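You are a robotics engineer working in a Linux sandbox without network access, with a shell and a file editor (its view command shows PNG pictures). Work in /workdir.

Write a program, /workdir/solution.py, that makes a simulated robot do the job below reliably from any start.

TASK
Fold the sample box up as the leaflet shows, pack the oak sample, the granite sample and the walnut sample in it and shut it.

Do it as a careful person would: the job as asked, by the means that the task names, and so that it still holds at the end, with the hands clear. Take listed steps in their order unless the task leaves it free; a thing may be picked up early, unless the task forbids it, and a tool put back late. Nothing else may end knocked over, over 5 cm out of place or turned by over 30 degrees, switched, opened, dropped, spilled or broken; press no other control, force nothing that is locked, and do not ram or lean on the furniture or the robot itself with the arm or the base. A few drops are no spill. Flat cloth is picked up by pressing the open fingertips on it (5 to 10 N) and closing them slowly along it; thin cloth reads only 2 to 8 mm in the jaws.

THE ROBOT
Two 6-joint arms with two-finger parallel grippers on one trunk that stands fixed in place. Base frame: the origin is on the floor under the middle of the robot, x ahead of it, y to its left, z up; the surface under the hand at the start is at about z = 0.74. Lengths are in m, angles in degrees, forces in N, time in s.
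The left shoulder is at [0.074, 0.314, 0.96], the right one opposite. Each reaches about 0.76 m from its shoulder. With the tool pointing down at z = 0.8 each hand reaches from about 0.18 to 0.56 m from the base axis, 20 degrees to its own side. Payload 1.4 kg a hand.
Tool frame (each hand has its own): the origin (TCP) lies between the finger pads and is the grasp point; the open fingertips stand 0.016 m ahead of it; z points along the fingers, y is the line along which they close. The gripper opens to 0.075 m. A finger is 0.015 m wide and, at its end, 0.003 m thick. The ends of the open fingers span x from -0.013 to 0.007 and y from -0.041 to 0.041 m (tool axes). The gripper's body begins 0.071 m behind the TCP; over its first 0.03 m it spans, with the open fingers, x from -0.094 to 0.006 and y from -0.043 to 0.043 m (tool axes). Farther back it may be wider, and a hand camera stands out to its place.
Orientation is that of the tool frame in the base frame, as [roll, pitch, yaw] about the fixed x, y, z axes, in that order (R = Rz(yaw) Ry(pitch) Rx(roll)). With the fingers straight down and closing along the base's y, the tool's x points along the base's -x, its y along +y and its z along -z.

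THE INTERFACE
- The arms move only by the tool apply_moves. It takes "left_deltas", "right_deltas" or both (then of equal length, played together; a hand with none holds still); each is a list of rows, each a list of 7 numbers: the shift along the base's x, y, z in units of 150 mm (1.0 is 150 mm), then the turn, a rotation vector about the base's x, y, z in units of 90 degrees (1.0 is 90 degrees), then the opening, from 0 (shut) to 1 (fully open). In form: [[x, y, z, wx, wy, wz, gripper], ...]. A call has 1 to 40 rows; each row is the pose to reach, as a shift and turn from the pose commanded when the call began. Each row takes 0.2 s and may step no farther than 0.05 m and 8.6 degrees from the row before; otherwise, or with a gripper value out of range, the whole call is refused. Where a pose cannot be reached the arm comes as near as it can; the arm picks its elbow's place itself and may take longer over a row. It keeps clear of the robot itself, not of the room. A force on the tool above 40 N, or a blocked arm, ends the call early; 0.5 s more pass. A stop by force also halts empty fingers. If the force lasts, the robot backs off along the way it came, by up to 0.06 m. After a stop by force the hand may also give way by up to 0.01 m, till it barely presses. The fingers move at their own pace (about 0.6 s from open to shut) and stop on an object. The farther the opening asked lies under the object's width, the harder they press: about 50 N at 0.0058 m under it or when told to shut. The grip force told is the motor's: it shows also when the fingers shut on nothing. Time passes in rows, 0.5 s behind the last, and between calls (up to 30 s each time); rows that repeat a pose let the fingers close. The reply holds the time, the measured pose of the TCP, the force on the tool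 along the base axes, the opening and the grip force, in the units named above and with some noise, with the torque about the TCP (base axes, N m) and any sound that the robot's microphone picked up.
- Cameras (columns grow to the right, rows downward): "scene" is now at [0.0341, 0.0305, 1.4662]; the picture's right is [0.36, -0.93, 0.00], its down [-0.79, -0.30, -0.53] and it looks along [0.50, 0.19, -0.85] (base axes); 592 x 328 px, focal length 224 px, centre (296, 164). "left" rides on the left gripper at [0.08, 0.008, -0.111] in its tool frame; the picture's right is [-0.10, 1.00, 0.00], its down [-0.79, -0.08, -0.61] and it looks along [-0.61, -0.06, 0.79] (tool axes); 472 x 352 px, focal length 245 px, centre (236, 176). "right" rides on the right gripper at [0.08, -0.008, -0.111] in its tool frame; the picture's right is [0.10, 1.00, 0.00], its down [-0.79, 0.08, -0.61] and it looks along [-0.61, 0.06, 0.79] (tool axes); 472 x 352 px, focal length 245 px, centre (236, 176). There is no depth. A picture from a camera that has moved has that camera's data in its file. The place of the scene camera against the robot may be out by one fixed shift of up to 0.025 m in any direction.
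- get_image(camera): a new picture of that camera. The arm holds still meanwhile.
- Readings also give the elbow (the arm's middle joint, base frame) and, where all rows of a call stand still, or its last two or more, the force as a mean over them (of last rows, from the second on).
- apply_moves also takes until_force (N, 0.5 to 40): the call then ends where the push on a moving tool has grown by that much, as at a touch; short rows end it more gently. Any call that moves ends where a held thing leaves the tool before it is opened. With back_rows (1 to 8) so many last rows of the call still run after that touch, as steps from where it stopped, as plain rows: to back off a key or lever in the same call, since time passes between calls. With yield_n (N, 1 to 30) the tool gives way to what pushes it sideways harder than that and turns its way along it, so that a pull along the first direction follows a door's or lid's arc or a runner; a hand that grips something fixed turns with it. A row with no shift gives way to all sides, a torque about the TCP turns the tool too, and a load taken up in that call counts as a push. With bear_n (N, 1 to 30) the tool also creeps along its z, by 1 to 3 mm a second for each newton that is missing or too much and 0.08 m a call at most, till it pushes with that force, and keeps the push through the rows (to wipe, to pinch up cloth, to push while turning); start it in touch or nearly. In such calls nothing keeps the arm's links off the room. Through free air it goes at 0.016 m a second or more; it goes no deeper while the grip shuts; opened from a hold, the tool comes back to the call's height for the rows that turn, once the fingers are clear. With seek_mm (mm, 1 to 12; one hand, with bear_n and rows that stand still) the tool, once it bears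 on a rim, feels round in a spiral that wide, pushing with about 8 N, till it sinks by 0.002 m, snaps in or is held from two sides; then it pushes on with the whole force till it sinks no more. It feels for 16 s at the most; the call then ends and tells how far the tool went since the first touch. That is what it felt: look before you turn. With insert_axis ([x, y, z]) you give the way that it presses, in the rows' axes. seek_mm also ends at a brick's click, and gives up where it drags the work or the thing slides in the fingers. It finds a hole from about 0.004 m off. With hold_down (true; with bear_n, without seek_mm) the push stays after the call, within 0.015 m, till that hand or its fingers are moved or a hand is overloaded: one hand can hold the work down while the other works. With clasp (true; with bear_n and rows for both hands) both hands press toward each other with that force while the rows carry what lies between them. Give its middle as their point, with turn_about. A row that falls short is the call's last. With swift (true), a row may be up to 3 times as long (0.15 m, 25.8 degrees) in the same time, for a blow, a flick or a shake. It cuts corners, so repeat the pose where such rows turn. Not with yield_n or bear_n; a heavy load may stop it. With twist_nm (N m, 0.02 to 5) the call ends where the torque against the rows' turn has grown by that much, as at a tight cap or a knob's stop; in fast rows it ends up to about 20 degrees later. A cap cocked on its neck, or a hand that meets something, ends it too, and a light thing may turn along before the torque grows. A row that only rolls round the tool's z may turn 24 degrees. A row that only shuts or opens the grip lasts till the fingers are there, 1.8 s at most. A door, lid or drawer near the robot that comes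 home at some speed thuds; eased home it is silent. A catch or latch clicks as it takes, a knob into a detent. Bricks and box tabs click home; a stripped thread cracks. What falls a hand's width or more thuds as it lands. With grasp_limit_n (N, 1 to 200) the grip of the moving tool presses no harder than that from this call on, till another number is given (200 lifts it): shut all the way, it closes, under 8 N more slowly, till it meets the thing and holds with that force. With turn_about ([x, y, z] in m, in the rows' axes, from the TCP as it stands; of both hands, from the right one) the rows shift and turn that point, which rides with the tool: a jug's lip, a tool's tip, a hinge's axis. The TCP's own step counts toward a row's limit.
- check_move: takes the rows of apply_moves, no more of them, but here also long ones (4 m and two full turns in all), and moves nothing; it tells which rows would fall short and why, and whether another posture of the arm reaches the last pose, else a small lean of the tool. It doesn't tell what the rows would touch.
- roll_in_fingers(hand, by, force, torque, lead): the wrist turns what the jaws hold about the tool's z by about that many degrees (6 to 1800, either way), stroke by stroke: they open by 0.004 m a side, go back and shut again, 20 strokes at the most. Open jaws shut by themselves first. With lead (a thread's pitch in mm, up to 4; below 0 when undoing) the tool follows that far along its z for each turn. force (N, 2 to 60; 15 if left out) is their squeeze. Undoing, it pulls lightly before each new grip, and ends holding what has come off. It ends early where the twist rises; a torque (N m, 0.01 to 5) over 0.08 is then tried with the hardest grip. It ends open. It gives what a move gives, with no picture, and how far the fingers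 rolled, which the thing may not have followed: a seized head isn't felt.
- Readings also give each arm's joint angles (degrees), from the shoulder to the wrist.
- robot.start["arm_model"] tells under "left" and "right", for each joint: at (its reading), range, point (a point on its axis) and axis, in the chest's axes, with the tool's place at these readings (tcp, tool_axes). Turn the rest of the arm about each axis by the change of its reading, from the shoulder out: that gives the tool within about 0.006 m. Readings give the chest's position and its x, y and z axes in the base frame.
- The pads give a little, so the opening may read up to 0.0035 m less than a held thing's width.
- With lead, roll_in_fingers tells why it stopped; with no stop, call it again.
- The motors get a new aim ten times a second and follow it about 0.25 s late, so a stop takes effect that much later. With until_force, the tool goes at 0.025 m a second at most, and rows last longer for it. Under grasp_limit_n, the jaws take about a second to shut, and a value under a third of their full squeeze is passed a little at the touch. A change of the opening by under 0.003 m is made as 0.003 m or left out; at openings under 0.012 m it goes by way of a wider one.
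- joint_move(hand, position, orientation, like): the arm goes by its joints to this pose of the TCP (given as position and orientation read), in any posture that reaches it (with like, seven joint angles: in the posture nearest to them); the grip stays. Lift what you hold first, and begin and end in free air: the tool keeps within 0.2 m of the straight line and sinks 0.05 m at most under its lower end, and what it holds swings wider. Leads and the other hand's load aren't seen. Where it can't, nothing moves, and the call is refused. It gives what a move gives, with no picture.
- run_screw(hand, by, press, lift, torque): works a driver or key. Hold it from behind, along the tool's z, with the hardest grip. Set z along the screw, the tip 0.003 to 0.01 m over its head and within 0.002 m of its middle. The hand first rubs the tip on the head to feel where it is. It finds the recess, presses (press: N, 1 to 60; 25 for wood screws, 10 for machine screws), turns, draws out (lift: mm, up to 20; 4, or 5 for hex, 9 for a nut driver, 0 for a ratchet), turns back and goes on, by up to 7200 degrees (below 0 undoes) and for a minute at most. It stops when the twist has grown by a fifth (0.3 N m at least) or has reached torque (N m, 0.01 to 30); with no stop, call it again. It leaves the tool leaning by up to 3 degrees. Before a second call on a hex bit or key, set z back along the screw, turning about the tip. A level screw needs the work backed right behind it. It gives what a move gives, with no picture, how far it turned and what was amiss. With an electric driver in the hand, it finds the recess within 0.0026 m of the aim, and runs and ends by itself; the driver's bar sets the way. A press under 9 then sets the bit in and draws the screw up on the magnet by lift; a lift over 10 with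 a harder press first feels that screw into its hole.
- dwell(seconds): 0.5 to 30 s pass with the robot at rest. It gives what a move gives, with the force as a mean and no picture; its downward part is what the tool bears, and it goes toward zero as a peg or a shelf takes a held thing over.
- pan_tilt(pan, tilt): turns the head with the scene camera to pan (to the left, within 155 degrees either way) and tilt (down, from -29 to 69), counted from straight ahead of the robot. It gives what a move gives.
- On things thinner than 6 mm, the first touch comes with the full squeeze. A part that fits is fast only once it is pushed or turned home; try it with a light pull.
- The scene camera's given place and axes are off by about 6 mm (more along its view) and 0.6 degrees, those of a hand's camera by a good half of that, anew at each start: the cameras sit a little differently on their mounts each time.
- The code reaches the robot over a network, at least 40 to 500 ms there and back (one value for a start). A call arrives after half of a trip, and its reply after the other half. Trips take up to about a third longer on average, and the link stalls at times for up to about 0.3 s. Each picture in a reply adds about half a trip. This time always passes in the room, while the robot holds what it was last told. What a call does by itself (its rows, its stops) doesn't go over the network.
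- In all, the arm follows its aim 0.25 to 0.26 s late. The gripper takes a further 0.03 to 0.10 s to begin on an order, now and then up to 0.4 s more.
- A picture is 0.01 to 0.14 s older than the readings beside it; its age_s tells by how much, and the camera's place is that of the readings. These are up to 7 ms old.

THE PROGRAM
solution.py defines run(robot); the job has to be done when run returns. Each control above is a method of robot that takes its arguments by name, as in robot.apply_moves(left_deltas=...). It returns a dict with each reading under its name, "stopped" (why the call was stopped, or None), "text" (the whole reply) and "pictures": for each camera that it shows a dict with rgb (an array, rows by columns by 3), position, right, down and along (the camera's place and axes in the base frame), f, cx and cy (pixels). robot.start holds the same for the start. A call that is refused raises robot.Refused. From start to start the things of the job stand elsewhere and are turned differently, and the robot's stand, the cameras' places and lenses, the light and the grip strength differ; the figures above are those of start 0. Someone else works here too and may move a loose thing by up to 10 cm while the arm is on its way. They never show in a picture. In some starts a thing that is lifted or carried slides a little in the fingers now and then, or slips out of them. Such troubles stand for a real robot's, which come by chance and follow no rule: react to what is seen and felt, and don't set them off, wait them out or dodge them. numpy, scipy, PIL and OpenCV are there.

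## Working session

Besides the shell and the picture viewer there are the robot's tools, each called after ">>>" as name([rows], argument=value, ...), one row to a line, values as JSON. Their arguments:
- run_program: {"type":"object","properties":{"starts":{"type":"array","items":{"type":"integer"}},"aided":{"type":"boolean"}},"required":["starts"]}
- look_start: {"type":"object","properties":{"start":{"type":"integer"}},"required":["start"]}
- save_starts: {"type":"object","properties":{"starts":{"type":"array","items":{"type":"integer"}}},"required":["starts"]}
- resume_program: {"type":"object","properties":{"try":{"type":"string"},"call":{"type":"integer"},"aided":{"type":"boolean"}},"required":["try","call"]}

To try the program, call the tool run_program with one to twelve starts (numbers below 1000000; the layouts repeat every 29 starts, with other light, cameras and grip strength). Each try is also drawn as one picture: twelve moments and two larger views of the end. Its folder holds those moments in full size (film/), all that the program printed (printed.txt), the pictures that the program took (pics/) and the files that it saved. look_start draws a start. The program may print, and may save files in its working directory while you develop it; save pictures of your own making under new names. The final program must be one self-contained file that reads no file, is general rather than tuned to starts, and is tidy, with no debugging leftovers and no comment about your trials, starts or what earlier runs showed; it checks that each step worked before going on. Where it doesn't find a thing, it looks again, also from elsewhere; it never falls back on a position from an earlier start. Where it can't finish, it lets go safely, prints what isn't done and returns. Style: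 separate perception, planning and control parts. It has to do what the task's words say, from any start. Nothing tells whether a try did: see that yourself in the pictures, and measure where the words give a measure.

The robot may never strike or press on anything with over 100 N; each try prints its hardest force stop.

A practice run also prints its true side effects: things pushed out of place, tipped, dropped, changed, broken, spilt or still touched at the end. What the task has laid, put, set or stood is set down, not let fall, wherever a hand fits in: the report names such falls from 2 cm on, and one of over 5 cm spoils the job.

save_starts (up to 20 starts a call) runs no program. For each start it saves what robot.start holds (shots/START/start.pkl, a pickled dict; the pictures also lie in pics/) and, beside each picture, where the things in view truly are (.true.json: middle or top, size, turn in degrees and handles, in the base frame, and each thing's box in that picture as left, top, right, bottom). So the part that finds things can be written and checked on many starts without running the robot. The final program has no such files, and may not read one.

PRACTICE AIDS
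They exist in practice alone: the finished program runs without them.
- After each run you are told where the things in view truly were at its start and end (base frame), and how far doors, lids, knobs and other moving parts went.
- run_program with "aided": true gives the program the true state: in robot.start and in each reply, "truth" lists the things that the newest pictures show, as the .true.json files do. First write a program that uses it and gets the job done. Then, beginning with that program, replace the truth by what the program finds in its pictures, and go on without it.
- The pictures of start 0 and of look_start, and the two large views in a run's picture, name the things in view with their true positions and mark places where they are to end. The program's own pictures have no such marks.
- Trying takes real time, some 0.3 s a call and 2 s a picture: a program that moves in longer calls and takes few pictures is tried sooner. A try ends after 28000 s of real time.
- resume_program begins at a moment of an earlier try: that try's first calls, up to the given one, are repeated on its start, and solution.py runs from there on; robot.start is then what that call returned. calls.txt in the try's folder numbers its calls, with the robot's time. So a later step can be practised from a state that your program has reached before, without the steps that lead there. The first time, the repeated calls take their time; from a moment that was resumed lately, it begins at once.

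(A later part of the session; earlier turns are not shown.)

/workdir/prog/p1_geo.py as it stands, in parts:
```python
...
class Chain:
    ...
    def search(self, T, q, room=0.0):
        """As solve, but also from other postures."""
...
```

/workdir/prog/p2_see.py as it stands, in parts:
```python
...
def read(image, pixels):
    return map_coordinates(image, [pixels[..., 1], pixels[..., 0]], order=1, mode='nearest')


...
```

```bash
cd /workdir; for d in runs/08*_start* runs/09*_start*; do [ -f $d/log.txt ] || continue; grep -q "STEP 4" $d/log.txt || continue; python3 - $d <<'E'
import sys,re
d=sys.argv[1];L=open(d+'/log.txt').read().split('\n')
st=0;S={};out=[]
for l in L:
    m=re.search(r'STEP (\d+)',l)
    if m:
        st=int(m.group(1))
        if st in(4,5,6): out.append(f"|{st}@{l.split(']')[0][1:]} S{S.get('S+')},{S.get('S-')}")
    if 'look at' in l:
        for k,a in re.findall(r' (S[+-]) (\d+)',l): S[k]=a
        if st in(4,5):
            f=re.findall(r'FR (\d+)',l);out.append(f"L{f[0] if f else ''}({S.get('S+')},{S.get('S-')})")
    if st in(4,5) and 'says' in l: out.append('CLICK' if 'click' in l else 'stop' )
if any(o.startswith('|4') for o in out):print(d[5:],' '.join(out)[:170])
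E
done | tail -42; for s in 128 133 146 137; do echo $s; awk '/STEP 4 /,/STEP 5/' runs/100_start$s/log.txt | grep -v "track\|hover" | cut -c1-130 | head -14; done
```

```text
084_start117 |4@275 S82,85 L54(81,85) L44(81,85) CLICK L92(89,91) |5@323 S89,91 L91(89,91) |6@329 S89,91
084_start121 |4@342 S83,86 L57(81,82) L41(81,82) L89(87,91) |5@390 S87,91 CLICK L91(87,91) |6@404 S87,91
084_start125 |4@306 S85,85 L55(82,85) L41(82,85) L91(88,91) |5@353 S88,91 CLICK L91(88,91) |6@367 S88,91
086_start119 |4@279 S83,83 L56(83,83) L43(83,83) L89(87,91) |5@328 S87,91 stop L89(85,85) L89(85,85) L89(85,85) L89(85,85) L89(85,85)
086_start120 |4@354 S85,86 L56(85,86) L41(85,86) L91(89,91) |5@401 S89,91 CLICK L91(89,91) |6@415 S89,91
086_start122 |4@308 S82,82 L55(80,82) stop L45(80,82) L51(84,86) L45(84,86) L47(84,86) L47(84,86) L46(84,86) L46(84,86)
086_start124 |4@265 S86,83 L55(81,83) L43(81,83) L52(86,87) L47(86,87) L46(86,87) L45(86,87) L44(86,87) L44(86,87) L45(86,87)
086_start126 |4@305 S81,83 L44(81,83) L41(81,83) CLICK L91(88,90) |5@353 S88,90 L91(88,90) |6@359 S88,90
086_start132 |4@288 S83,86 L55(85,86) L42(85,86) L92(89,90) |5@337 S89,90 CLICK L91(89,90) |6@359 S89,90
086_start147 |4@291 S84,85 L54(78,80) L46(78,80) L94(86,86) |5@339 S86,86 L94(86,86) L94(86,86) L94(86,86) L94(86,86) L94(86,86)
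086_start175 |4@266 S79,84 L54(79,84) L44(79,84) L50(85,84) L43(85,84) L46(85,84) L46(85,84) L45(85,84) L44(85,84) L46(85,84)
087_start124 |4@293 SNone,None stop stop
088_start124 |4@293 SNone,None
089_start124 |4@293 SNone,None
090_start124 |4@293 SNone,None stop stop L44(87,90) CLICK
091_start124 |4@293 SNone,None
092_start124 |4@293 SNone,None stop
093_start124 |4@293 SNone,None L43(None,85) CLICK L91(89,91) |5@332 S89,91 L91(89,91)
094_start124 |4@293 SNone,None CLICK L91(89,90) |5@313 S89,90 L91(89,90)
095_start124 |4@293 SNone,None L91(88,90) |5@313 S88,90 CLICK L(88,90)
096_start124 |4@313 SNone,None L50(None,None) L51(None,None) L(88,90) |5@391 S88,90 CLICK L(88,90)
097_start124 |4@313 SNone,None stop CLICK stop
098_start124 |4@313 SNone,None stop CLICK L91(89,91) |5@336 S89,91 L(89,91)
128
[284] STEP 4 rolling over the front wall 744s
[288]     r tip [-132    7   -5] err [ 7  4 -2] [ 1 -2 -1] F [-9 -2 -3] w75/75 
[289]     r tip [-95   4  37] err [ 3  6 -1] [ 1 -1  0] F [-1  0  1] w29/30 
[290]     r tip [-96   5  39] err [15 -4  6] [ 0 -3  1] F [13 -1 14] w15/13 
[291]     r tip [-115   11   40] err [0 1 0] [0 0 0] F [ 1  1 -3] w35/35 
[292]     r tip [-114   11  120] err [1 1 0] [0 0 0] F [ 1  0 -3] w35/35 
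[298] look at 0.392 -0.340 91 off [-0. -1.] -0.2 t0 FR 56/0 TO 0/17 FE- 98/89
[302]     r tip [-107    6   71] err [ 7  4 -2] [ 1 -1  0] F [0 1 1] w29/30 
[303]     r tip [-94 -10  43] err [4 2 0] [ 0  0 -1] F [-2 -1  2] w29/30 
[304]     r tip [-112   14   35] err [-1  3  2] [ 0  0 -1] F [ 4 -1  7] w14/13 
[305]     r tip [-113    9   41] err [ 1 -1  1] [0 0 0] F [ 1 -1 -3] w35/35 
[306]     r tip [-113   11  120] err [1 1 0] [0 0 0] F [ 1  0 -3] w35/35 
[312] look at 0.393 -0.340 91 off [-0.4 -0.4] -0.1 t0 FR 44/48 TO 38/44 FE- 97/89
[316]     r tip [-178    2   63] err [-1  0  1] [0 0 0] F [-3 -1  1] w60/60 
133
[303] STEP 4 rolling over the front wall 876s
[307]     r tip [-133    3   -5] err [ 7  1 -2] [ 1 -1  0] F [-7 -3 -2] w75/75 
[308]     r tip [-95  -2  37] err [ 3  1 -1] [0 0 0] F [-1 -1  2] w28/30 
[309]     r tip [-91   5  35] err [21 -4  3] [-1 -4  1] F [11  3 13] w15/13 
[310]     r tip [-114    9   37] err [ 1  0 -3] [0 0 0] F [ 0  1 -4] w35/35 
[311]     r tip [-115    8  118] err [ 0 -2 -2] [0 0 0] F [ 0  1 -2] w35/35 
[317] look at 0.395 -0.282 90 off [-0.7  0.4] -0.4 t0 FR 55/-0 TO 0/12 S+ 72/72 S- 76/72 FE- 90/88
[321]     r tip [-110    7   69] err [ 6  5 -3] [ 2 -1  0] F [0 0 2] w31/30 
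[322]     r tip [-93  -8  40] err [ 4  4 -3] [ 1 -1  0] F [-1  1  2] w31/30 
[323]     r tip [-114   13   33] err [-3  3 -1] [ 1  0 -1] F [3 0 5] w13/13 
[324]     r tip [-112   12   38] err [ 2  1 -2] [ 0 -1  0] F [ 1  1 -2] w35/35 
[325]     r tip [-112    9  116] err [ 2 -1 -3] [ 0 -1  0] F [ 2  0 -3] w35/35 
[331] look at 0.396 -0.282 90 off [0.3 0.1] -0.4 t0 FR 42/49 TO 41/43
[335]     r tip [-176    3   60] err [ 0 -1 -1] [0 0 0] F [ 0 -1  2] w60/60 
146
[288] STEP 4 rolling over the front wall 709s
[292]     r tip [-133    2   -4] err [ 7  0 -1] [ 1 -1 -1] F [-10  -2  -3] w75/75 
[293]     r tip [-94   1  37] err [ 5  3 -1] [ 1 -1 -1] F [-2  1  3] w29/30 
[294]     r tip [-99   5  39] err [13 -4  6] [-1 -2  2] F [10  1 14] w15/13 
[295]     r tip [-114   11   39] err [ 1  1 -1] [0 0 0] F [ 1  0 -3] w35/35 
[296]     r tip [-113   10  120] err [2 0 0] [0 0 0] F [ 1 -1 -2] w35/35 
[302] look at 0.376 -0.445 84 off [-4.4  0.4] -0.4 t0 FR 56/0 S+ 77/76 FE+ 92/88 S- 79/78
[306]     r tip [-105    5   69] err [ 9  3 -4] [ 1 -1  0] F [0 1 2] w28/30 
[307]     r tip [-92 -11  42] err [ 5  2 -1] [1 0 0] F [-1  0  3] w28/30 
[308]     r tip [-113   13   35] err [-2  2  2] [ 0  1 -1] F [ 4 -1  6] w12/13 
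[309]     r tip [-112   10   40] err [1 0 0] [0 0 0] F [ 0  0 -2] w35/35 
[310]     r tip [-112   11  119] err [ 2  1 -1] [0 0 0] F [ 1  2 -3] w35/35 
[316] look at 0.377 -0.445 84 off [-3.2  0.1] -0.3 t0 FR 43/48 TO 41/43
[320]     r tip [-177    3   62] err [-2  0  1] [0 0 0] F [0 0 1] w60/60 
137
[279] STEP 4 rolling over the front wall 671s
[283]     r tip [-131    6   -3] err [8 3 0] [ 1 -2  0] F [-8 -2 -1] w75/75 
[284]     r tip [-94   3  37] err [ 4  5 -1] [ 1 -1  0] F [-2  1  2] w30/30 
[285]     r tip [-102    6   41] err [10 -5  7] [ 0 -1  1] F [11  0 12] w15/13 
[286]     r tip [-115   10   39] err [ 0 -1  0] [0 0 0] F [ 1  1 -2] w35/35 
[287]     r tip [-113   11  120] err [2 0 0] [0 0 0] F [ 1  0 -1] w35/35 
[293] look at 0.388 -0.436 87 off [-0.2 -0.8] 1.6 t0 FR 56/0 TO 0/18 FE- 93/89
[297]     r tip [-109    3   73] err [5 0 0] [ 1 -1  0] F [-1  0  2] w29/30 
[298]     r tip [-95 -11  42] err [2 1 0] [ 0 -1  0] F [1 3 2] w29/30 
[299]     r tip [-116   14   34] err [-5  3  0] [ 1  1 -1] F [ 3 -1  6] w12/13 
[300]     r tip [-112   12   39] err [ 1  1 -1] [0 0 0] F [ 1  1 -2] w35/35 
[301]     r tip [-112   10  119] err [ 1 -1  0] [0 0 0] F [ 1  1 -1] w35/35 
[307] look at 0.390 -0.436 87 off [ 1.7 -0.9] 1.6 t0 FR 42/47 TO 41/45
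[311]     r tip [-176    5   63] err [-1  0  1] [0 0 0] F [-1 -2  2] w60/60 
```

```bash
cd /workdir; cp -r prog prog_100; cat prog/p1_geo.py
```

```text
"""Fold the sample box as its leaflet shows, pack the three samples in it and shut it.

Poses are 4 x 4 matrices in metres. Numbers written out are in millimetres, degrees and newtons.
The file has five parts: models, perception, planning, control and the job.
"""
import contextlib
import copy
import itertools
import re
from collections import namedtuple

import cv2
import numpy as np
from scipy.ndimage import map_coordinates
from scipy.optimize import least_squares
from scipy.spatial.transform import Rotation

X, Y, Z = np.eye(3)
TABLE = 0.74


class Trouble(Exception):
    """A step cannot be done."""


# ---------------------------------------------------------------------------------------------
# Models: poses, the box, the samples, the hand and the arm
# ---------------------------------------------------------------------------------------------

def unit(v):
    return np.asarray(v, float) / np.linalg.norm(v)


def sin(deg):
    return np.sin(np.radians(deg))


def cos(deg):
    return np.cos(np.radians(deg))


def wrap(deg):
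    return (deg + 180) % 360 - 180


def heading(v):
    return np.degrees(np.arctan2(v[1], v[0]))


def spin(vector):
    return cv2.Rodrigues(np.asarray(vector, float))[0]


def unspin(R):
    return Rotation.from_matrix(R[:3, :3]).as_rotvec()


def pose(p=(0, 0, 0), R=np.eye(3)):
    T = np.eye(4)
    T[:3, :3], T[:3, 3] = R, p
    return T


def from_axes(p, axes):
    return pose(p, Rotation.from_matrix(np.array(axes).T).as_matrix())


def shift(x=0, y=0, z=0):
    return pose(np.array([x, y, z]) / 1000)


def turn(axis, deg, about=(0, 0, 0)):
    R, centre = spin(unit(axis) * np.radians(deg)), np.array(about) / 1000
    return pose(centre - R @ centre, R)


def nudge(x):
    """A small change of pose: three shifts and three turns."""
    return pose(np.asarray(x[:3]) / 1000, spin(np.radians(x[3:])))


def offset(T):
    return np.r_[T[:3, 3] * 1000, np.degrees(unspin(T))]


def inverse(T):
    return pose(-T[:3, :3].T @ T[:3, 3], T[:3, :3].T)


def apply(T, points):
    return np.asarray(points) @ T[:3, :3].T + T[:3, 3]


def blend(A, B, s):
    R = spin(s * unspin(B[:3, :3] @ A[:3, :3].T)) @ A[:3, :3]
    return pose(A[:3, 3] + s * (B[:3, 3] - A[:3, 3]), R)


def apart(A, B):
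    """Distance and angle between two poses."""
    angle = np.degrees(np.linalg.norm(unspin(A[:3, :3] @ B[:3, :3].T)))
    return 1000 * np.linalg.norm(A[:3, 3] - B[:3, 3]), angle


def up(T, height):
    return shift(z=height) @ T


def on_table(x, y, yaw=0, z=TABLE):
    return pose([x, y, z]) @ turn(Z, yaw)


# The box frame lies on the table under the middle of the floor: x from the front wall to the
# back wall, y toward side +1. Outlines are those of the flat blank. The floor and the back wall
# both turn about the crease between them, so that either of the two may lie on the table.
Panel = namedtuple('Panel', 'parent about axis outline')
Box = namedtuple('Box', 'pose angles')
CARD = 3
WALL = 49
BACK_CREASE = (76.5, 0, 1.5)


def make_panels():
    def mirrored(*half):
        return list(half) + [(x, -y) for x, y in half[::-1]]

    panels = {
        'floor': Panel(None, BACK_CREASE, Y, mirrored((-76.5, 101.5), (76.5, 101.5))),
        'front': Panel('floor', (-76.5, 0, 1.5), Y, mirrored((-125.6, 101), (-76.5, 101))),
        'top': Panel('front', (-125.6, 0, 1.5), Y, mirrored((-132.4, 98.5), (-125.6, 98.5))),
        'inner': Panel('top', (-132.4, 0, 1.5), Y, mirrored((-180.3, 96), (-132.4, 98.5))),
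        'back': Panel(None, BACK_CREASE, -Y, mirrored((76.5, 100.5), (125.4, 100.5))),
        'lid': Panel('back', (125.4, 0, 1.5), -Y, mirrored((125.4, 97), (269.5, 97))),
        'tuck': Panel('lid', (269.5, 0, 1.5), -Y, mirrored((269.5, 91), (310, 79.5)))}
    for s in (1, -1):
        def sided(*points):
            return [(x, s * y) for x, y in points][::s]

        panels['side', s] = Panel('floor', (0, s * 101.5, 1.5), s * X, sided(
            (-73.2, 150.5), (73.2, 150.5), (73.2, 101.5), (-73.2, 101.5)))
        panels['front ear', s] = Panel(('side', s), (-73.2, 0, 1.5), Y, sided(
            (-133, 103), (-133, 139.5), (-114, 148.7), (-73.2, 148.7), (-73.2, 103)))
        panels['back ear', s] = Panel(('side', s), (73.2, 0, 1.5), -Y, sided(
            (73.2, 148), (111, 148), (130, 138.5), (130, 103), (73.2, 103)))
        panels['wing', s] = Panel('lid', (0, s * 97, 1.5), s * X, sided(
            (131, 97), (137, 111), (149, 123), (173, 137.3), (246, 137.3), (263, 97)))
    return panels


def lineage(name):
    return [] if name is None else [name] + lineage(PANELS[name].parent)


PANELS = make_panels()
NAMES = list(PANELS)
MOVES_WITH = np.array([[hinge in lineage(name) for hinge in NAMES] for name in NAMES])
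OUTLINES = [np.c_[p.outline, [CARD / 2] * len(p.outline)] / 1000 for p in PANELS.values()]


def bent(box, angles):
    return Box(box.pose, {**box.angles, **angles})


def frames(box):
    """For each panel, the pose that takes its points from the flat blank to where they are."""
    out = {None: box.pose}
    for name, p in PANELS.items():
        out[name] = out[p.parent] @ turn(p.axis, box.angles.get(name, 0), p.about)
    return np.array([out[name] for name in NAMES])


def frame(box, name):
    return frames(box)[NAMES.index(name)]


def corners(box):
    return [apply(T, outline) for T, outline in zip(frames(box), OUTLINES)]


# A sample's frame lies under its middle, with x along its length.
Sample = namedtuple('Sample', 'pose score')
MATERIAL = {'oak': 'wood', 'granite': 'stone', 'walnut': 'wood'}
SAMPLE_SIZE = np.array([75, 50, 19])
SAMPLE_CORNERS = SAMPLE_SIZE / 1000 * list(itertools.product((-0.5, 0.5), (-0.5, 0.5), (0, 1)))
BOARD = 9

DOWN = pose(R=np.diag([-1., 1, -1]))
TIP = 16
OPEN = 75
FINGER_ENDS = np.array([[5.4, 39.2, TIP], [5.4, -39.2, TIP]]) / 1000
# Outer corners of the camera and of the gripper's body, in the tool frame.
BULK = np.array([(x, s * y, z) for s in (1, -1) for x, y, z in
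                 ((97, 29, -98), (111, 29, -116), (12, 55, -71), (-94, 55, -71))]) / 1000
# The room that a sample in the jaws may take up.
LOAD = np.array(list(itertools.product((-42, 52), (-25, 25), (-25, 40)))) / 1000


def hand_hulls(T, width):
    """Convex pieces that cover the fingers and the gripper's body."""
    slices = [(TIP, -5, 3), (0, -20, 6), (-52, -66, 22), (-72, -84, 22)]
    parts = [[(x, s * (width / 2 + y), z) for z, back, thick in piece for x in (7, back)
              for y in (0, thick)] for s in (1, -1) for piece in (slices[:2], slices[1:])]
    parts.append(list(itertools.product((-94, 12), (-62, 62), (-69, -100))))
    return [apply(T, np.array(part) / 1000) for part in parts]


def link_hulls(T, joints):
    """Convex pieces that cover the links and the hand's camera."""
    cube = np.array(list(itertools.product((-0.04, 0.04), repeat=3)))
    ends = [*joints[1:5], apply(T, [-0.044, 0, -0.1]), apply(T, [0.07, 0, -0.13])]
    return [np.r_[a + cube, b + cube] for a, b in zip(ends, ends[1:])]


JOINTS = [0, 1, 3, 4, 5, 6]


class Chain:
    """Kinematics of one arm, in the base frame; joint angles are in radians."""

    def __init__(self, model, chest):
        self.at = np.radians(model['at'])[JOINTS]
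        self.range = np.radians(model['range'])[JOINTS]
        self.point = apply(chest, np.array(model['point'])[JOINTS])
        self.axis = np.array([chest[:3, :3] @ unit(a) for a in np.array(model['axis'])[JOINTS]])
        self.tool = chest @ from_axes(model['tcp'], model['tool_axes'])

    def corrected(self, x):
        """The same arm with offsets x[:6] in its joints and x[6:12] in its stand."""
        stand = pose(self.point[0]) @ nudge(x[6:12]) @ pose(-self.point[0])
        chain = copy.copy(self)
        chain.at = self.at - np.radians(x[:6])
        chain.point = apply(stand, self.point)
        chain.axis = self.axis @ stand[:3, :3].T
        chain.tool = stand @ self.tool
        return chain

    def forward(self, q):
        """The tool's pose, its Jacobian and the places of the joints."""
        R, t, points, axes = np.eye(3), np.zeros(3), np.empty((6, 3)), np.empty((6, 3))
        for i in range(6):
            points[i], axes[i] = R @ self.point[i] + t, R @ self.axis[i]
            Ri = spin(self.axis[i] * (q[i] - self.at[i]))
            t, R = t + R @ (self.point[i] - Ri @ self.point[i]), R @ Ri
        T = pose(t, R) @ self.tool
        return T, np.r_[np.cross(axes, T[:3, 3] - points).T, axes.T], points

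    def solve(self, T, q, room=0.0):
        """Joint angles near q for the pose T, so far from their stops, and whether they reach it."""
        weight, limits = np.array([1, 1, 1, 0.2, 0.2, 0.2]), self.range + [room, -room]
        for _ in range(40):
            q = np.clip(q, *limits.T)
            now, J, _ = self.forward(q)
            miss = weight * np.r_[T[:3, 3] - now[:3, 3], unspin(T[:3, :3] @ now[:3, :3].T)]
            if np.linalg.norm(miss) < 1e-4:
                break
            J = weight[:, None] * J
            step = np.linalg.solve(J.T @ J + 1e-4 * np.eye(6), J.T @ miss)
            q = q + step * 0.35 / max(np.abs(step).max(), 0.35)
        return np.clip(q, *limits.T), np.linalg.norm(miss) < 0.002

    def search(self, T, q, room=0.0):
        """As solve, but also from other postures."""
        facing = heading(T[:3, 3] - 0.2 * T[:3, 2] - self.point[0])
        postures = ([20, 80, 70, 90, 0], [50, 60, 10, 90, 0], [20, 100, 40, 50, -60],
                    [20, 100, 40, 130, 60])
        for seed in [q] + [np.radians([facing, *rest]) for rest in postures]:
            q, reached = self.solve(T, seed, room)
            if reached:
                break
        return q, reached

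    def bearing(self, T):
        return heading(T[:3, 3] - self.point[0])

    def inward(self, T):
        """The level direction from a pose to the shoulder."""
        return unit((self.point[0] - T[:3, 3]) * [1, 1, 0])

    def spans(self, T):
        """A quick test of whether the wrist is near enough to the shoulder."""
        wrist = apply(T, [-0.044, 0, -0.24]) - self.point[0]
        return np.hypot(np.hypot(*wrist[:2]) - 0.02, wrist[2] - 0.041) < 0.506

    def follows(self, poses, q, room=0.05):
        """Whether the arm can go through these poses without changing its posture."""
        if not all(self.spans(T) for T in poses):
            return False
        q, reached = self.search(poses[0], q, room)
        for T in poses[1:]:
            if reached:
                q, reached = self.solve(T, q, room)
        return reached
```

```bash
cd /workdir; cat prog/p2_see.py
```

```text
# ---------------------------------------------------------------------------------------------
# Perception
# ---------------------------------------------------------------------------------------------

class Picture:
    """A picture with its camera, its colours measured against grey, and what the arms hide."""

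    def __init__(self, shot, grey=None):
        self.f, self.centre = shot['f'], np.array([shot['cx'], shot['cy']]) - 0.5
        self.T = from_axes(shot['position'], [shot['right'], shot['down'], shot['along']])
        self.spread = np.array([1.2] * 3 + [0.2] * 3)
        rgb = cv2.GaussianBlur(shot['rgb'].astype('f4'), (0, 0), 0.7) + 3
        self.light = np.log(rgb.mean(2))
        colour = np.log(rgb[..., :1] / rgb[..., 1:])
        if grey is None:
            bright = colour[self.light > np.percentile(self.light, 40)]
            low, high = np.percentile(bright[:, 1], [10, 35])
            grey = bright[(bright[:, 1] >= low) & (bright[:, 1] <= high)].mean(0)
        self.grey = grey
        self.red, self.warm = (colour - grey).transpose(2, 0, 1).copy()
        self.brown = np.maximum(self.warm - 5.5 * np.maximum(self.red - 0.4, 0), -0.1)
        self.orange = cv2.morphologyEx((self.red > 0.5).astype('f4'), cv2.MORPH_OPEN, np.ones((3, 3)))
        self.free, self.bare = np.ones_like(self.light), 1 - cv2.dilate(self.orange, np.ones((5, 5)))

    def error(self, true_camera):
        """The camera's shift in the base frame and its turn on its mount."""
        return true_camera[:3, 3] - self.T[:3, 3], self.T[:3, :3].T @ true_camera[:3, :3]

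    def correct(self, error):
        self.T = pose(error[0]) @ self.T @ pose(R=error[1])
        self.spread = np.array([2] * 3 + [0.2] * 3)

    def pixels(self, points):
        """Pixels of points given in the camera's frame."""
        return points[..., :2] / np.maximum(points[..., 2:], 0.01) * self.f + self.centre

    def rays(self, pixels):
        return np.c_[(pixels - self.centre) / self.f, np.ones(len(pixels))]

    def cover(self, image, points, value, grow=0):
        """Paints the convex hull of points of the base frame into an image of this size."""
        points = apply(inverse(self.T), points)
        if points[:, 2].max() > 0.02:
            hull = cv2.convexHull(np.round(self.pixels(points).clip(-9e3, 9e3)).astype('i4'))
            cv2.fillConvexPoly(image, hull, value)
            if grow:
                cv2.polylines(image, [hull], True, value, 2 * grow)

    def shows(self, pixels):
        """Whether neither an arm nor the shirt is in the way."""
        return read(self.free * self.bare, pixels) > 0.99

    def card(self):
        """1 where the colour is that of card, -1 where it is not, 0 where the view is barred."""
        return np.clip((self.brown - 0.26) / 0.12, -1, 1) * self.free * self.bare

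    def overhead(self, image, xs, ys, plane=pose([0, 0, TABLE])):
        """An image of this size resampled on a grid in a plane; 0 outside the view."""
        R, origin = (inverse(self.T) @ plane)[:3, :2], apply(inverse(self.T), plane[:3, 3])
        points = origin + xs[:, None, None] * R[:, 0] + ys[:, None] * R[:, 1]
        at = self.pixels(points).clip(-9e3, 9e3).astype('f4')
        return cv2.remap(image.astype('f4'), at[..., 0], at[..., 1], cv2.INTER_LINEAR)


def read(image, pixels):
    return map_coordinates(image, [pixels[..., 1], pixels[..., 0]], order=1, mode='nearest')


def span(middle, half, step):
    return middle + step * np.arange(-round(half / step), round(half / step) + 1)


# --- the bench ---

Bench = namedtuple('Bench', 'front right shirt shirt_front shirt_back')


def find_bench(picture):
    """Where the table's front and right edges lie, and the right, front and back of the shirt."""
    step = 0.004
    xs, ys = span(0.45, 0.4, step), span(-0.15, 0.65, step)
    orange = picture.overhead(picture.orange, xs, ys, up(on_table(0, 0), 15)) > 0.5
    count, labels, stats, _ = cv2.connectedComponentsWithStats(orange.astype('u1'))
    if count < 2 or stats[1:, 4].max() * step ** 2 < 0.02:
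        return None
    rows, columns = np.nonzero(labels == 1 + stats[1:, 4].argmax())
    shirt, (near, far) = ys[int(np.percentile(columns, 1))], np.percentile(rows, [1, 99]).astype(int)
    light, warm, free = (picture.overhead(image, xs, ys)
                         for image in (picture.light, picture.warm, picture.free))
    bare = (free > 0.99) & (warm < 0.2)

    def first_edge(axis, start, rows):
        """The first line of the grid below start along which bare table meets the dark."""
        def beside(image, by):
            return np.roll(image, -by, axis)[rows]

        known = beside(bare, 2) & (beside(free, -2) > 0.99)
        dark = (known & (beside(light, 2) - beside(light, -2) > 0.15)).sum(1 - axis)
        lines = np.nonzero((dark * step > 0.12) & (dark > 0.4 * known.sum(1 - axis)))[0]
        lines = lines[(lines < start) & (lines > 3)]
        return int(np.median(lines[lines > lines.max() - 5])) if len(lines) else None

    front = first_edge(0, near + 3, slice(None))
    right = first_edge(1, np.searchsorted(ys, shirt - 0.3), slice(near, None))
    if front is None or right is None:
        return None
    return Bench(xs[front], ys[right], shirt, xs[near], xs[far])


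def under_shirt(box, bench):
    """The point of the blank's rim that lies deepest under the shirt's edge, or None."""
    placed = frames(box)[RIM_PANEL]
    points = np.einsum('nij,nj->ni', placed[:, :3, :3], RIM_POINT) + placed[:, :3, 3]
    x, y, z = points.T
    under = (x > bench.shirt_front) & (x < bench.shirt_back) & (y > bench.shirt) & (z < TABLE + 0.01)
    return points[under][y[under].argmax()] if under.any() else None


# --- the box ---

def make_rim():
    """Points along the panels' edges: place, direction, panel and whether on its own crease."""
    def on_crease(ends, panel):
        return np.abs(np.cross(ends - panel.about, panel.axis)).max() < 0.2

    rows = []
    for i, (name, panel) in enumerate(PANELS.items()):
        points = OUTLINES[i] * 1000
        for ends in np.stack([points, np.roll(points, -1, 0)], 1):
            if not any(on_crease(ends, p) for p in PANELS.values() if p.parent == name):
                way = ends[1] - ends[0]
                count = int(np.linalg.norm(way) // 5)
                rows += [[*(ends[0] + way * (k + 0.5) / count) / 1000, *unit(way), i,
                          on_crease(ends, panel)] for k in range(count)]
    rows = np.array(rows)
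    return rows[:, :3] * [1, 1, 0], rows[:, 3:6], rows[:, 6].astype(int), rows[:, 7] > 0


RIM_POINT, RIM_WAY, RIM_PANEL, RIM_CREASE = make_rim()
ALL_PANELS = np.ones(len(NAMES), bool)
Edges = namedtuple('Edges', 'pixel normal point panel bare')
Fit = namedtuple('Fit', 'box cameras doubt found share')


def depths(placed, rays):
    """How far along each ray each panel lies; infinite where the ray misses it."""
    out = np.full((len(placed), len(rays)), np.inf)
    for i, T in enumerate(placed):
        origin, ways = -T[:3, 3] @ T[:3, :3], rays @ T[:3, :3]
        t = (CARD / 2000 - origin[2]) / np.where(np.abs(ways[:, 2]) < 1e-9, 1e-9, ways[:, 2])
        hit = (origin + t[:, None] * ways)[:, None] - OUTLINES[i]
        side = np.roll(OUTLINES[i], -1, 0) - OUTLINES[i]
        inside = (hit[..., 0] * side[:, 1] >= hit[..., 1] * side[:, 0]).all(1) & (t > 0)
        out[i, inside] = t[inside]
    return out


def visible_edges(picture, camera, box, panels):
    """The rim points of the chosen panels that stand out against what lies behind them."""
    placed = inverse(camera) @ frames(box)
    folded = np.array([abs(box.angles.get(name, 0)) > 30 for name in NAMES])
    chosen = panels[RIM_PANEL] & (folded[RIM_PANEL] | ~RIM_CREASE)
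    panel = RIM_PANEL[chosen]
    R = placed[panel, :3, :3]
    point = np.einsum('nij,nj->ni', R, RIM_POINT[chosen]) + placed[panel, :3, 3]
    way, face = np.einsum('nij,nj->ni', R, RIM_WAY[chosen]), R[:, :, 2]
    across = np.cross(point, way)
    across *= np.where((across * np.cross(face, way)).sum(1) < 0, -1, 1)[:, None]
    point = point + face * np.where((across * face).sum(1) > 0, 0.003, 0.0007)[:, None]
    normal = across[:, :2] / np.linalg.norm(across[:, :2], axis=1)[:, None]
    pixel = picture.pixels(point)
    ok = (point[:, 2] > 0.03) & (np.abs(pixel - picture.centre) < picture.centre - 5).all(1)
    ok &= picture.shows(pixel)
    pixel, normal, point, panel = pixel[ok], normal[ok], point[ok], panel[ok]
    before, behind = depths(placed, point), depths(placed, picture.rays(pixel + 4 * normal))
    before[panel, np.arange(len(panel))] = np.inf
    ok = (before.min(0) > 0.985) & (np.abs(behind - point[:, 2]).min(0) > 0.008)
    return Edges(pixel[ok], normal[ok], point[ok], panel[ok], np.isinf(behind.min(0))[ok])


def contrast(picture, edges, steps):
    """How well an edge shows at so many pixels beside each point: 1 is just enough."""
    normal = edges.normal[:, None]
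    at = edges.pixel[:, None] + steps[:, None] * normal
    inside, outside = at - 1.3 * normal, at + 1.3 * normal
    colour = (read(picture.brown, inside) - read(picture.brown, outside)) / 0.12
    shade = np.abs(read(picture.light, inside) - read(picture.light, outside)) / 0.1
    return np.where(edges.bare[:, None], colour, shade) * picture.shows(at)


def misses(picture, edges, reach):
    """How many pixels beside each point the edge is seen, and whether one is seen."""
    steps = np.arange(-reach - 0.5, reach + 0.6, 0.5)
    strength = contrast(picture, edges, steps)
    best = (np.minimum(strength, 4) * (1 - 0.4 * (steps / reach) ** 2)).argmax(1)
    best = np.clip(best, 1, len(steps) - 2)
    a, b, c = (strength[np.arange(len(best)), best + k] for k in (-1, 0, 1))
    fraction = np.clip(0.5 * (a - c) / np.minimum(a - 2 * b + c, -1e-6), -1.5, 1.5)
    return steps[best] + 0.5 * fraction, (b > 1) & (a > 0) & (c > 0)


def fit_edges(pictures, box, loose, slack, reaches, panels=ALL_PANELS):
    """Fits the box's pose, its angles and the cameras to the edges seen.

    slack tells how far the pose may be out, loose the same for the angles that may be.
    """
    first_camera = 6 + len(NAMES)
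    spread = np.r_[slack, [loose.get(name, 1e-3) for name in NAMES],
                   np.ravel([p.spread for p in pictures])]
    x = np.zeros(len(spread))

    def unpack():
        angles = {name: box.angles.get(name, 0) + d for name, d in zip(NAMES, x[6:])}
        cameras = [p.T @ nudge(d) for p, d in zip(pictures, x[first_camera:].reshape(-1, 6))]
        return Box(box.pose @ nudge(x[:6]), angles), cameras

    for reach in reaches:
        now, cameras = unpack()
        rows, wanted, trust, tried = [], [], [], 0
        for j, (picture, camera) in enumerate(zip(pictures, cameras)):
            placed, root = inverse(camera) @ frames(now), inverse(camera) @ now.pose
            edges = visible_edges(picture, camera, now, panels)
            miss, seen = misses(picture, edges, reach)
            P, n = edges.point, edges.normal
            g = np.c_[n, -(n * P[:, :2]).sum(1) / P[:, 2]] * picture.f / P[:, 2:]
            J = np.zeros((len(P), len(x)))
            J[:, :3] = g @ root[:3, :3] / 1000
            J[:, 3:6] = np.radians(np.cross(P - root[:3, 3], g) @ root[:3, :3])
            for i, (T, panel) in enumerate(zip(placed, PANELS.values())):
                moment = np.cross(P - apply(T, np.array(panel.about) / 1000), g)
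                J[:, 6 + i] = np.radians(moment @ T[:3, :3] @ panel.axis) * MOVES_WITH[edges.panel, i]
            column = first_camera + 6 * j
            J[:, column:column + 6] = -np.c_[g / 1000, np.radians(np.cross(P, g))]
            rows.append(J[seen])
            wanted.append(miss[seen])
            trust.append(np.where(edges.bare, 1, 0.4)[seen])
            tried += len(P)
        J, miss, trust = map(np.concatenate, (rows, wanted, trust))
        change = np.zeros(len(x))
        for _ in range(6):
            left = miss - J @ change
            weight = trust / (1 + (left / max(0.5, reach / 5)) ** 2) / max(0.7, reach / 2) ** 2
            H = J.T @ (weight[:, None] * J) + np.diag(spread ** -2.0)
            change = np.linalg.solve(H, J.T @ (weight * miss) - x / spread ** 2)
        x = x + change
    found = int((np.abs(left) < 1.2).sum())
    return Fit(*unpack(), np.linalg.inv(H), found, found / max(tried, 1))


def match_outline(pictures, box, reach, yaws, unsure={}):
    """Slides and turns the box's silhouette over the table to where card is seen.

    unsure gives the range of angles that are not known; what these panels sweep is left out.
    """
    step, half = 0.004, 0.36
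    x, y = box.pose[:2, 3]
    xs, ys = span(x, half + reach / 1000, step), span(y, half + reach / 1000, step)
    seen = [p.overhead(p.card(), xs, ys) for p in pictures]
    moved = MOVES_WITH[:, [name in unsure for name in NAMES]].any(1)
    firm = list(itertools.compress(corners(box), ~moved))
    swept = [points for name, (low, high) in unsure.items() for angle in np.linspace(low, high, 5)
             for points in itertools.compress(corners(bent(box, {name: angle})), moved)]
    size = 2 * round(half / step) + 1
    moves = (xs - x)[size // 2:-(size // 2)]
    cost = 2000 * (moves[:, None] ** 2 + moves ** 2)

    def shadow(polygons, turned, eye):
        image = np.zeros((size, size), 'u1')
        for points in polygons:
            rays = apply(turned, points) - eye
            ground = eye + rays * (TABLE - eye[2]) / np.minimum(rays[:, 2:], -0.02)
            cells = (ground[:, 1::-1] - [y, x]) / step + size // 2
            cv2.fillConvexPoly(image, np.round(cells * 16).astype('i4'), 1, shift=4)
        return image

    best = (-np.inf, box.pose)
    for yaw in yaws:
        turned, score = box.pose @ turn(Z, yaw) @ inverse(box.pose), -cost
        for picture, card in zip(pictures, seen):
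            eye = picture.T[:3, 3]
            inside = shadow(firm, turned, eye)
            fringe = cv2.dilate(inside, np.ones((9, 9))) > inside | shadow(swept, turned, eye)
            score = score + cv2.matchTemplate(card, inside.astype('f4') - fringe, cv2.TM_CCORR)
        i, j = np.unravel_index(score.argmax(), score.shape)
        if score[i, j] > best[0]:
            best = (score[i, j], pose([moves[i], moves[j], 0]) @ turned @ box.pose)
    return Box(best[1], box.angles)


def agreement(pictures, box, panels=ALL_PANELS):
    """How well the box agrees with the card seen, and the chosen panels with the edges."""
    outlines, score = corners(box), 0
    for picture in pictures:
        edges = visible_edges(picture, picture.T, box, panels)
        strength = contrast(picture, edges, np.arange(-1.5, 1.6, 0.75)).max(1, initial=0)
        score += (np.clip(strength, 0, 2) - 0.8).sum()
        covered = np.zeros_like(picture.light)
        for outline in outlines:
            picture.cover(covered, outline, 1)
        score += (covered * picture.card()).sum() / 25
    return score


def refit_box(pictures, box, slack, reaches, unsure=(), panels=ALL_PANELS):
    """Fits the box, standing on the table, to the edges near where they are expected."""
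    loose = {name: 1.5 for name in NAMES if abs(box.angles.get(name, 0)) > 8}
    loose.update(dict.fromkeys(unsure, 6))
    fit = fit_edges(pictures, box, loose, [slack, slack, 0.3, 0.1, 0.1, slack / 3], reaches, panels)
    level = on_table(*fit.box.pose[:2, 3], heading(fit.box.pose[:, 0]))
    return fit._replace(box=Box(level, fit.box.angles))


def track_box(pictures, box, unsure={}, reach=120):
    """Finds the box anew near where it was, and the unsure angles within their ranges."""
    firm = ~MOVES_WITH[:, [name in unsure for name in NAMES]].any(1)
    box = match_outline(pictures, box, reach, span(0, reach / 4, 3), unsure)
    box = match_outline(pictures, box, 12, span(0, 2, 1), unsure)
    box = refit_box(pictures, box, 6, (8, 5, 3), panels=firm).box
    for hinge, (low, high) in unsure.items():
        angles = np.arange(low, high + 1, 1.5 if hinge in ('floor', 'back', 'lid') else 3)
        panels = MOVES_WITH[:, NAMES.index(hinge)]
        scores = [agreement(pictures, bent(box, {hinge: angle}), panels) for angle in angles]
        box = bent(box, {hinge: angles[np.argmax(scores)]})
    return refit_box(pictures, box, 6, (4, 3, 2, 2), unsure)


def best_fit(pictures, fits):
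    def score(fit):
        settled = [copy.copy(picture) for picture in pictures]
        for picture, camera in zip(settled, fit.cameras):
            picture.T = camera
        return agreement(settled, fit.box)

    return max(fits, key=score)


def convincing(fit):
    return fit.found > 50 and fit.share > 0.5


def find_box(picture, angles, unsure={}):
    """Searches the whole table for the box."""
    box = Box(on_table(0.45, -0.2), angles)
    return match_outline([picture], box, 300, range(0, 360, 4), unsure)


# --- calibration ---

ARM_SPREAD = np.r_[0.7, 0.7, 1, 2.5, 2.5, 2.5, [5] * 3, [0.4] * 3, [3.5] * 3, [0.4] * 3]


def fit_camera(picture, box, reach):
    """Where a camera truly is, from its view of the box. reach is how far it may be out."""
    picture = copy.copy(picture)
    for slide, yaws in ((reach, span(0, 9, 3)), (12, span(0, 2, 1))) if reach > 12 else ():
        seen = match_outline([picture], box, slide, yaws)
        picture.T = box.pose @ inverse(seen.pose) @ picture.T
    picture.spread = np.array([20] * 3 + [4] * 3)
    return fit_edges([picture], box, {}, [1e-3] * 6, [r for r in (20, 12, 8, 5, 3, 2, 2) if r <= reach])


def find_finger_ends(pictures):
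    """The pixels of the two open fingertips, which stay put while the background changes."""
    image = np.exp(np.percentile([p.light for p in pictures], 70, axis=0)).astype('f4')
    half, zoom, ends = 20, 6, []
    for near in pictures[0].pixels(apply(inverse(pictures[0].mount), FINGER_ENDS)):
        window = np.array([[1 / zoom, 0, near[0] - half], [0, 1 / zoom, near[1] - half]])
        patch = cv2.warpAffine(image, window, (2 * half * zoom,) * 2,
                               flags=cv2.WARP_INVERSE_MAP | cv2.INTER_CUBIC)
        dark = patch < (np.median(patch[:6 * zoom]) + np.percentile(patch[-5 * zoom:], 15)) / 2
        labels = cv2.connectedComponents(dark.astype('u1'))[1]
        rows, columns = np.nonzero(labels == np.bincount(labels[-1], dark[-1]).argmax())
        end = columns[rows <= rows.min() + 2 * zoom].mean(), rows.min()
        ends.append(np.array(end) / zoom + near - half)
    return np.array(ends)


def calibrate_arm(chain, pictures, box, slack):
    """Offsets of the joints, the stand and the camera, from the hand's pictures of the box.

    Returns them with the box as the corrected arm sees it, or None if the pictures disagree.
    """
    def placed(x):
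        return Box(box.pose @ nudge([x[18], x[19], 0, 0, 0, x[20]]), box.angles)

    def camera(x, picture):
        return chain.corrected(x).forward(picture.q)[0] @ picture.mount @ nudge(x[12:18])

    def residuals(x):
        cameras = [weight @ offset(inverse(camera(x, picture)) @ placed(x).pose @ seen)
                   for picture, seen, weight in views]
        fingers = first.pixels(apply(inverse(first.mount @ nudge(x[12:18])), FINGER_ENDS)) - ends
        return np.r_[np.ravel(cameras), fingers.ravel() / 0.4, x / spread]

    ends, first = find_finger_ends(pictures), pictures[0]
    spread, x = np.r_[ARM_SPREAD, slack, slack, slack / 5], np.zeros(21)
    for reach in (80, 12, 5):
        views = []
        for picture in pictures:
            picture.T = camera(x, picture)
            fit = fit_camera(picture, placed(x), reach)
            if convincing(fit):
                doubt = fit.doubt[-6:, -6:] + np.diag([0.7] * 3 + [0.15] * 3) ** 2
                views.append((picture, inverse(placed(x).pose) @ fit.cameras[0],
                              np.linalg.cholesky(np.linalg.inv(doubt)).T))
        best = least_squares(residuals, x, loss='soft_l1', f_scale=2)
        x = best.x
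    errors = np.sqrt((best.fun[:6 * len(views)].reshape(-1, 6) ** 2).mean(1))
    if (errors < 3.5).sum() < max(5, 0.7 * len(views)):
        return None
    return x[:18], placed(x)
```

```bash
cd /workdir; awk '/STEP 12 /,/STEP 13/' runs/100_start133/log.txt | cut -c1-220 | head -70; cat prog/p3_samples.py
```

```text
[640] STEP 12 packing the walnut sample 2057s
[644]   sample wood r190 0.81 at [617.5  72.5   9. ] 1.4s wal off [ 0.8 -4.   0. ] 0
[647]   sample wood r30 0.62 at [620.5  72.3   9. ] 0.3s wal off [ 3.8 -4.2  0. ] -3
[650]   sample wood r20 0.76 at [618.5  72.3  12. ] 0.4s wal off [ 1.8 -4.2  3. ] 1
[651]     l tip [ 276 -256   48] err [0 2 0] [0 0 0] F [ 2 10  2] w75/75 
[652]     l tip [ 275 -257   14] err [-1  1  4] [0 0 0] F [2 7 3] w75/75 
[653]     l tip [ 248 -264   18] err [ 1 -1 -1] [-1  0  1] F [-2 -9  0] w50/0 
[654]     l tip [ 255 -240   69] err [ 3  4 -9] [ 1 -1  1] F [-2 -8 -2] w50/0 
[657]   hover 47 0.64 [ 0.6 -1.9  0.2]
[658]     l tip [-8 52 29] err [ 0 -3 -3] [0 0 0] F [5 4 2] w50/0 
[659]     l tip [-7 54  7] err [ 1 -1 -5] [ 0 -1  0] F [ 0 -1  6] w50/0 
[660]     l tip [-10  52   9] err [-2 -3 -3] [0 1 0] F [-2 -2  1] w58/58 
[661]     l tip [ 21  67 112] err [-1 -4  0] [0 0 0] F [-5 -2 -1] w58/58 
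[665]   sample wood r24 0.24 at [ 295.  -197.6    3. ] 0.1s wal off [ 0.3 -6.1  0. ] -0
[668]   sample wood r190 0.68 at [ 292.5 -200.1    9. ] 1.4s wal off [-2.2 -8.6  6. ] 0
[671]   sample wood r30 0.49 at [ 292.5 -195.6    9. ] 0.2s wal off [-2.2 -4.1  6. ] 0
[674]   sample wood r20 0.36 at [ 293.6 -194.7    3. ] 0.3s wal off [-1.1 -3.2  0. ] -2
[675]     r tip [-34  67  49] err [-6  8 13] [ 2  1 -1] F [-3  5 18] w66/66 
[676] says: stopped in row 4 (right hand): the force on the tool passed its limit at 45 N (the readings are from after the stop); the commanded pose is now the measured one
[680]     r tip [-35  69  99] err [-1  1 -6] [0 0 0] F [-1  0 -2] w75/75 
[687]   track 370 0.73 0.5s
[687] look at 0.350 -0.168 91 off [-0.9 -3.1] -0.5 t0 FR 84/89 TO 85/89 FE- 85/90
[690]   sample wood r190 0.78 at [ 292.3 -198.2    9. ] 1.5s wal off [-2.3 -6.7  6. ] 0
[693]   sample wood r30 0.55 at [ 292.3 -195.2    9. ] 0.3s wal off [-2.3 -3.7  6. ] 0
[696]   sample wood r20 0.38 at [ 293.2 -199.2    3. ] 0.3s wal off [-1.5 -7.7  0. ] -2
[697]     r tip [-34  64  49] err [-3  7 14] [ 2  1 -1] F [-3  6 16] w66/66 
[698] says: stopped in row 5 (right hand): the force on the tool passed its limit at 46 N (the readings are from after the stop); the commanded pose is now the measured one
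[702]     r tip [-36  67 100] err [-2  3 -5] [0 0 0] F [ 0  0 -2] w75/75 
[709]   track 359 0.73 0.5s
[709] look at 0.349 -0.167 90 off [-0.3 -2.8] -0.5 t0 FR 84/89 TO 84/89
[712]   sample wood r190 0.69 at [ 291.3 -197.8    9. ] 1.4s wal off [-3.4 -6.3  6. ] 0
[715]   sample wood r30 0.52 at [ 292.8 -196.3    9. ] 0.3s wal off [-1.9 -4.8  6. ] 0
[718]   sample wood r20 0.38 at [ 293.6 -200.3    3. ] 0.3s wal off [-1.  -8.8  0. ] -2
[719]     r tip [-33  56  37] err [-1  0  1] [0 0 0] F [-1  3  0] w66/66 
[720]     r tip [-31  50   4] err [ 2 -6  7] [-1  0  0] F [-3  1 10] w66/66 
[721]     r tip [-33  54  10] err [ 0 -2  1] [0 0 0] F [ 0 -1  0] w49/0 
[722]     r tip [-41  74  68] err [-1  0 -1] [0 0 0] F [ 2  0 -3] w49/0 
[725]   hover 59 0.76 [ 0.  -0.1  0.4]
[726]     r tip [-1 58 29] err [-1  1  1] [0 0 0] F [0 0 2] w49/0 
[727]     r tip [-2 60  9] err [-1  3  1] [0 0 0] F [-1  2  8] w50/0 
[728]     r tip [-1 59  8] err [0 2 1] [0 0 0] F [-1 -1  2] w58/58 
[729]     r tip [-18  86 110] err [-2  0  3] [0 0 0] F [ 3 -4  0] w58/58 
[732]   sample wood r24 0.45 at [ 292.4 -166.9    3. ] 0.1s wal off [ 0.7 -5.4  0. ] 1
[732] STEP 13 shutting the lid 2282s
# --- the samples ---

GRAIN = np.array([0.05, 0.03, 0.012])[:, None, None] ** 2


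def rise(value, low, high):
    return np.clip((value - low) / (high - low), 0, 1)


def looks(picture):
    """For each pixel: its brightness, its warmth, how speckled it is and whether it is in view."""
    specks = cv2.blur(np.abs(picture.light - cv2.medianBlur(picture.light, 5)), (3, 3))
    return np.dstack([picture.light, picture.warm, np.minimum(specks, 0.05), picture.free])


class Patches:
    """The looks of rectangles in a level plane, placed at each point of a square grid."""

    def __init__(self, picture, image, plane, grid):
        self.step, self.count = 1000 * (grid[1] - grid[0]), len(grid)
        self.margin = round(46 / self.step)
        wide = span(0, grid[-1] + self.margin * self.step / 1000, self.step / 1000)
        self.sums = np.array(cv2.integral2(picture.overhead(image, wide, wide, plane)), 'f8')

    def __call__(self, *limits):
        """Their means and variances."""
        x0, x1, y0, y1 = np.round(np.array(limits) / self.step + self.margin + 0.5).astype(int)
        strip = self.sums[:, x1:x1 + self.count] - self.sums[:, x0:x0 + self.count]
        total = strip[:, :, y1:y1 + self.count] - strip[:, :, y0:y0 + self.count]
        mean, square = (total / ((x1 - x0) * (y1 - y0))).transpose(0, 3, 1, 2)
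        return mean, square - mean ** 2

    def contrast(self, inside, outside):
        """From 0 to 1, how clearly two rectangles differ."""
        (inner, noise), (outer, more) = self(*inside), self(*outside)
        step = ((inner - outer)[:3] ** 2 / ((noise + more)[:3] + GRAIN)).sum(0)
        return step / (step + 2.5) * (np.minimum(inner[3], outer[3]) > 0.9)

    def edge(self, axis, sign):
        """How clearly an edge of a sample's face shows. Shade may lie on one half of it."""
        at, half = sign * SAMPLE_SIZE[axis] / 2, SAMPLE_SIZE[1 - axis] / 2 - 3
        strips = [np.ravel([across, along][::1 - 2 * axis]) for along in ((-half, 0), (0, half))
                  for across in ((at - 4, at), (at, at + 4))]
        return (self.contrast(*strips[:2]) + self.contrast(*strips[2:])) / 2


def stone_score(top):
    (_, warm, specks, _), noise = top(-35, 35, -22, 22)
    return (rise(specks, 0.012, 0.028) - rise(noise[1], 0.002, 0.014) - rise(warm, 0.15, 0.3) - 1) / 2


def wood_scores(top):
    """How much a face looks like labelled wood, and how surely that wood is dark.

    Shade does not change how a wood compares with its own label.
    """
    scores, dark = [], []
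    for s in (1, -1):
        (_, warm, _, _), noise = top(*sorted((-33 * s, 12 * s)), -21, 21)
        label, beside = (top(*sorted(s * np.array(ends)), -16, 16)[0] for ends in ((20, 32), (3, 12)))
        labelled = rise(beside[1] - label[1], 0.08, 0.2) * rise(label[2], 0.006, 0.018)
        plain = rise(warm, 0.1, 0.2) - rise(noise[0] / 12 + noise[1], 0.003, 0.025)
        scores.append((plain - 1) / 2 + (labelled - 1) / 4)
        dark.append(labelled * rise(label[0] - beside[0], 0.35, 0.5))
    return np.max(scores, 0), np.max(dark, 0)


def sample_scores(picture, image, kind, foot, grid):
    """How well stone, wood or oak fits the picture, at the points of a square grid about a pose."""
    top, bottom = (Patches(picture, image, up(foot, z), grid) for z in (SAMPLE_SIZE[2], 0))
    eye, outline = apply(inverse(foot), picture.T[:3, 3]), 0
    for axis, sign in itertools.product((0, 1), (1, -1)):
        flank = rise(sign * np.expand_dims(eye[axis] - grid, 1 - axis), 0.03, 0.1) / 2
        outline += (1 - flank) * top.edge(axis, sign) / 4
        if flank.any():
            outline += flank * bottom.edge(axis, sign) / 4
    if kind == 'stone':
        return outline + stone_score(top)
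    wood, dark = wood_scores(top)
    return outline + wood - (kind == 'oak') * dark / 2


def match_sample(pictures, kind, near, reach, yaws, heights=(0,), pull=0.004, others=()):
    """The best place for a sample about a pose, where it does not overlap the others.

    pull is the price of each millimetre from that pose.
    """
    images, grid = [looks(p) for p in pictures], span(0, reach / 1000, min(reach / 20, 2.5) / 1000)
    best = Sample(near, -np.inf)
    for yaw, height in itertools.product(yaws, heights):
        foot = near @ shift(z=height) @ turn(Z, yaw)
        scores = np.mean([sample_scores(picture, image, kind, foot, grid)
                          for picture, image in zip(pictures, images)], 0)
        scores -= pull * np.sqrt(1e6 * (grid[:, None] ** 2 + grid ** 2) + height ** 2 + yaw ** 2 / 4)
        for other in others:
            points = apply(inverse(foot) @ other, SAMPLE_CORNERS)
            apart_by = np.abs(grid[:, None] - points.mean(0)[:2])
            near_x, near_y = (apart_by < (np.ptp(points, axis=0) + SAMPLE_SIZE / 1000)[:2] / 2 - 0.012).T
            scores -= np.outer(near_x, near_y)
        i, j = np.unravel_index(scores.argmax(), scores.shape)
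        if scores[i, j] > best.score:
            best = Sample(foot @ pose([grid[i], grid[j], 0]), scores[i, j])
    return best


def find_sample(picture, kind, point, others):
    """Searches widely about a point, taking the sample to lie as high as on the board."""
    near = up(on_table(*point[:2]), BOARD)
    return match_sample([picture], kind, near, 190, range(0, 180, 6), pull=0, others=others)
```

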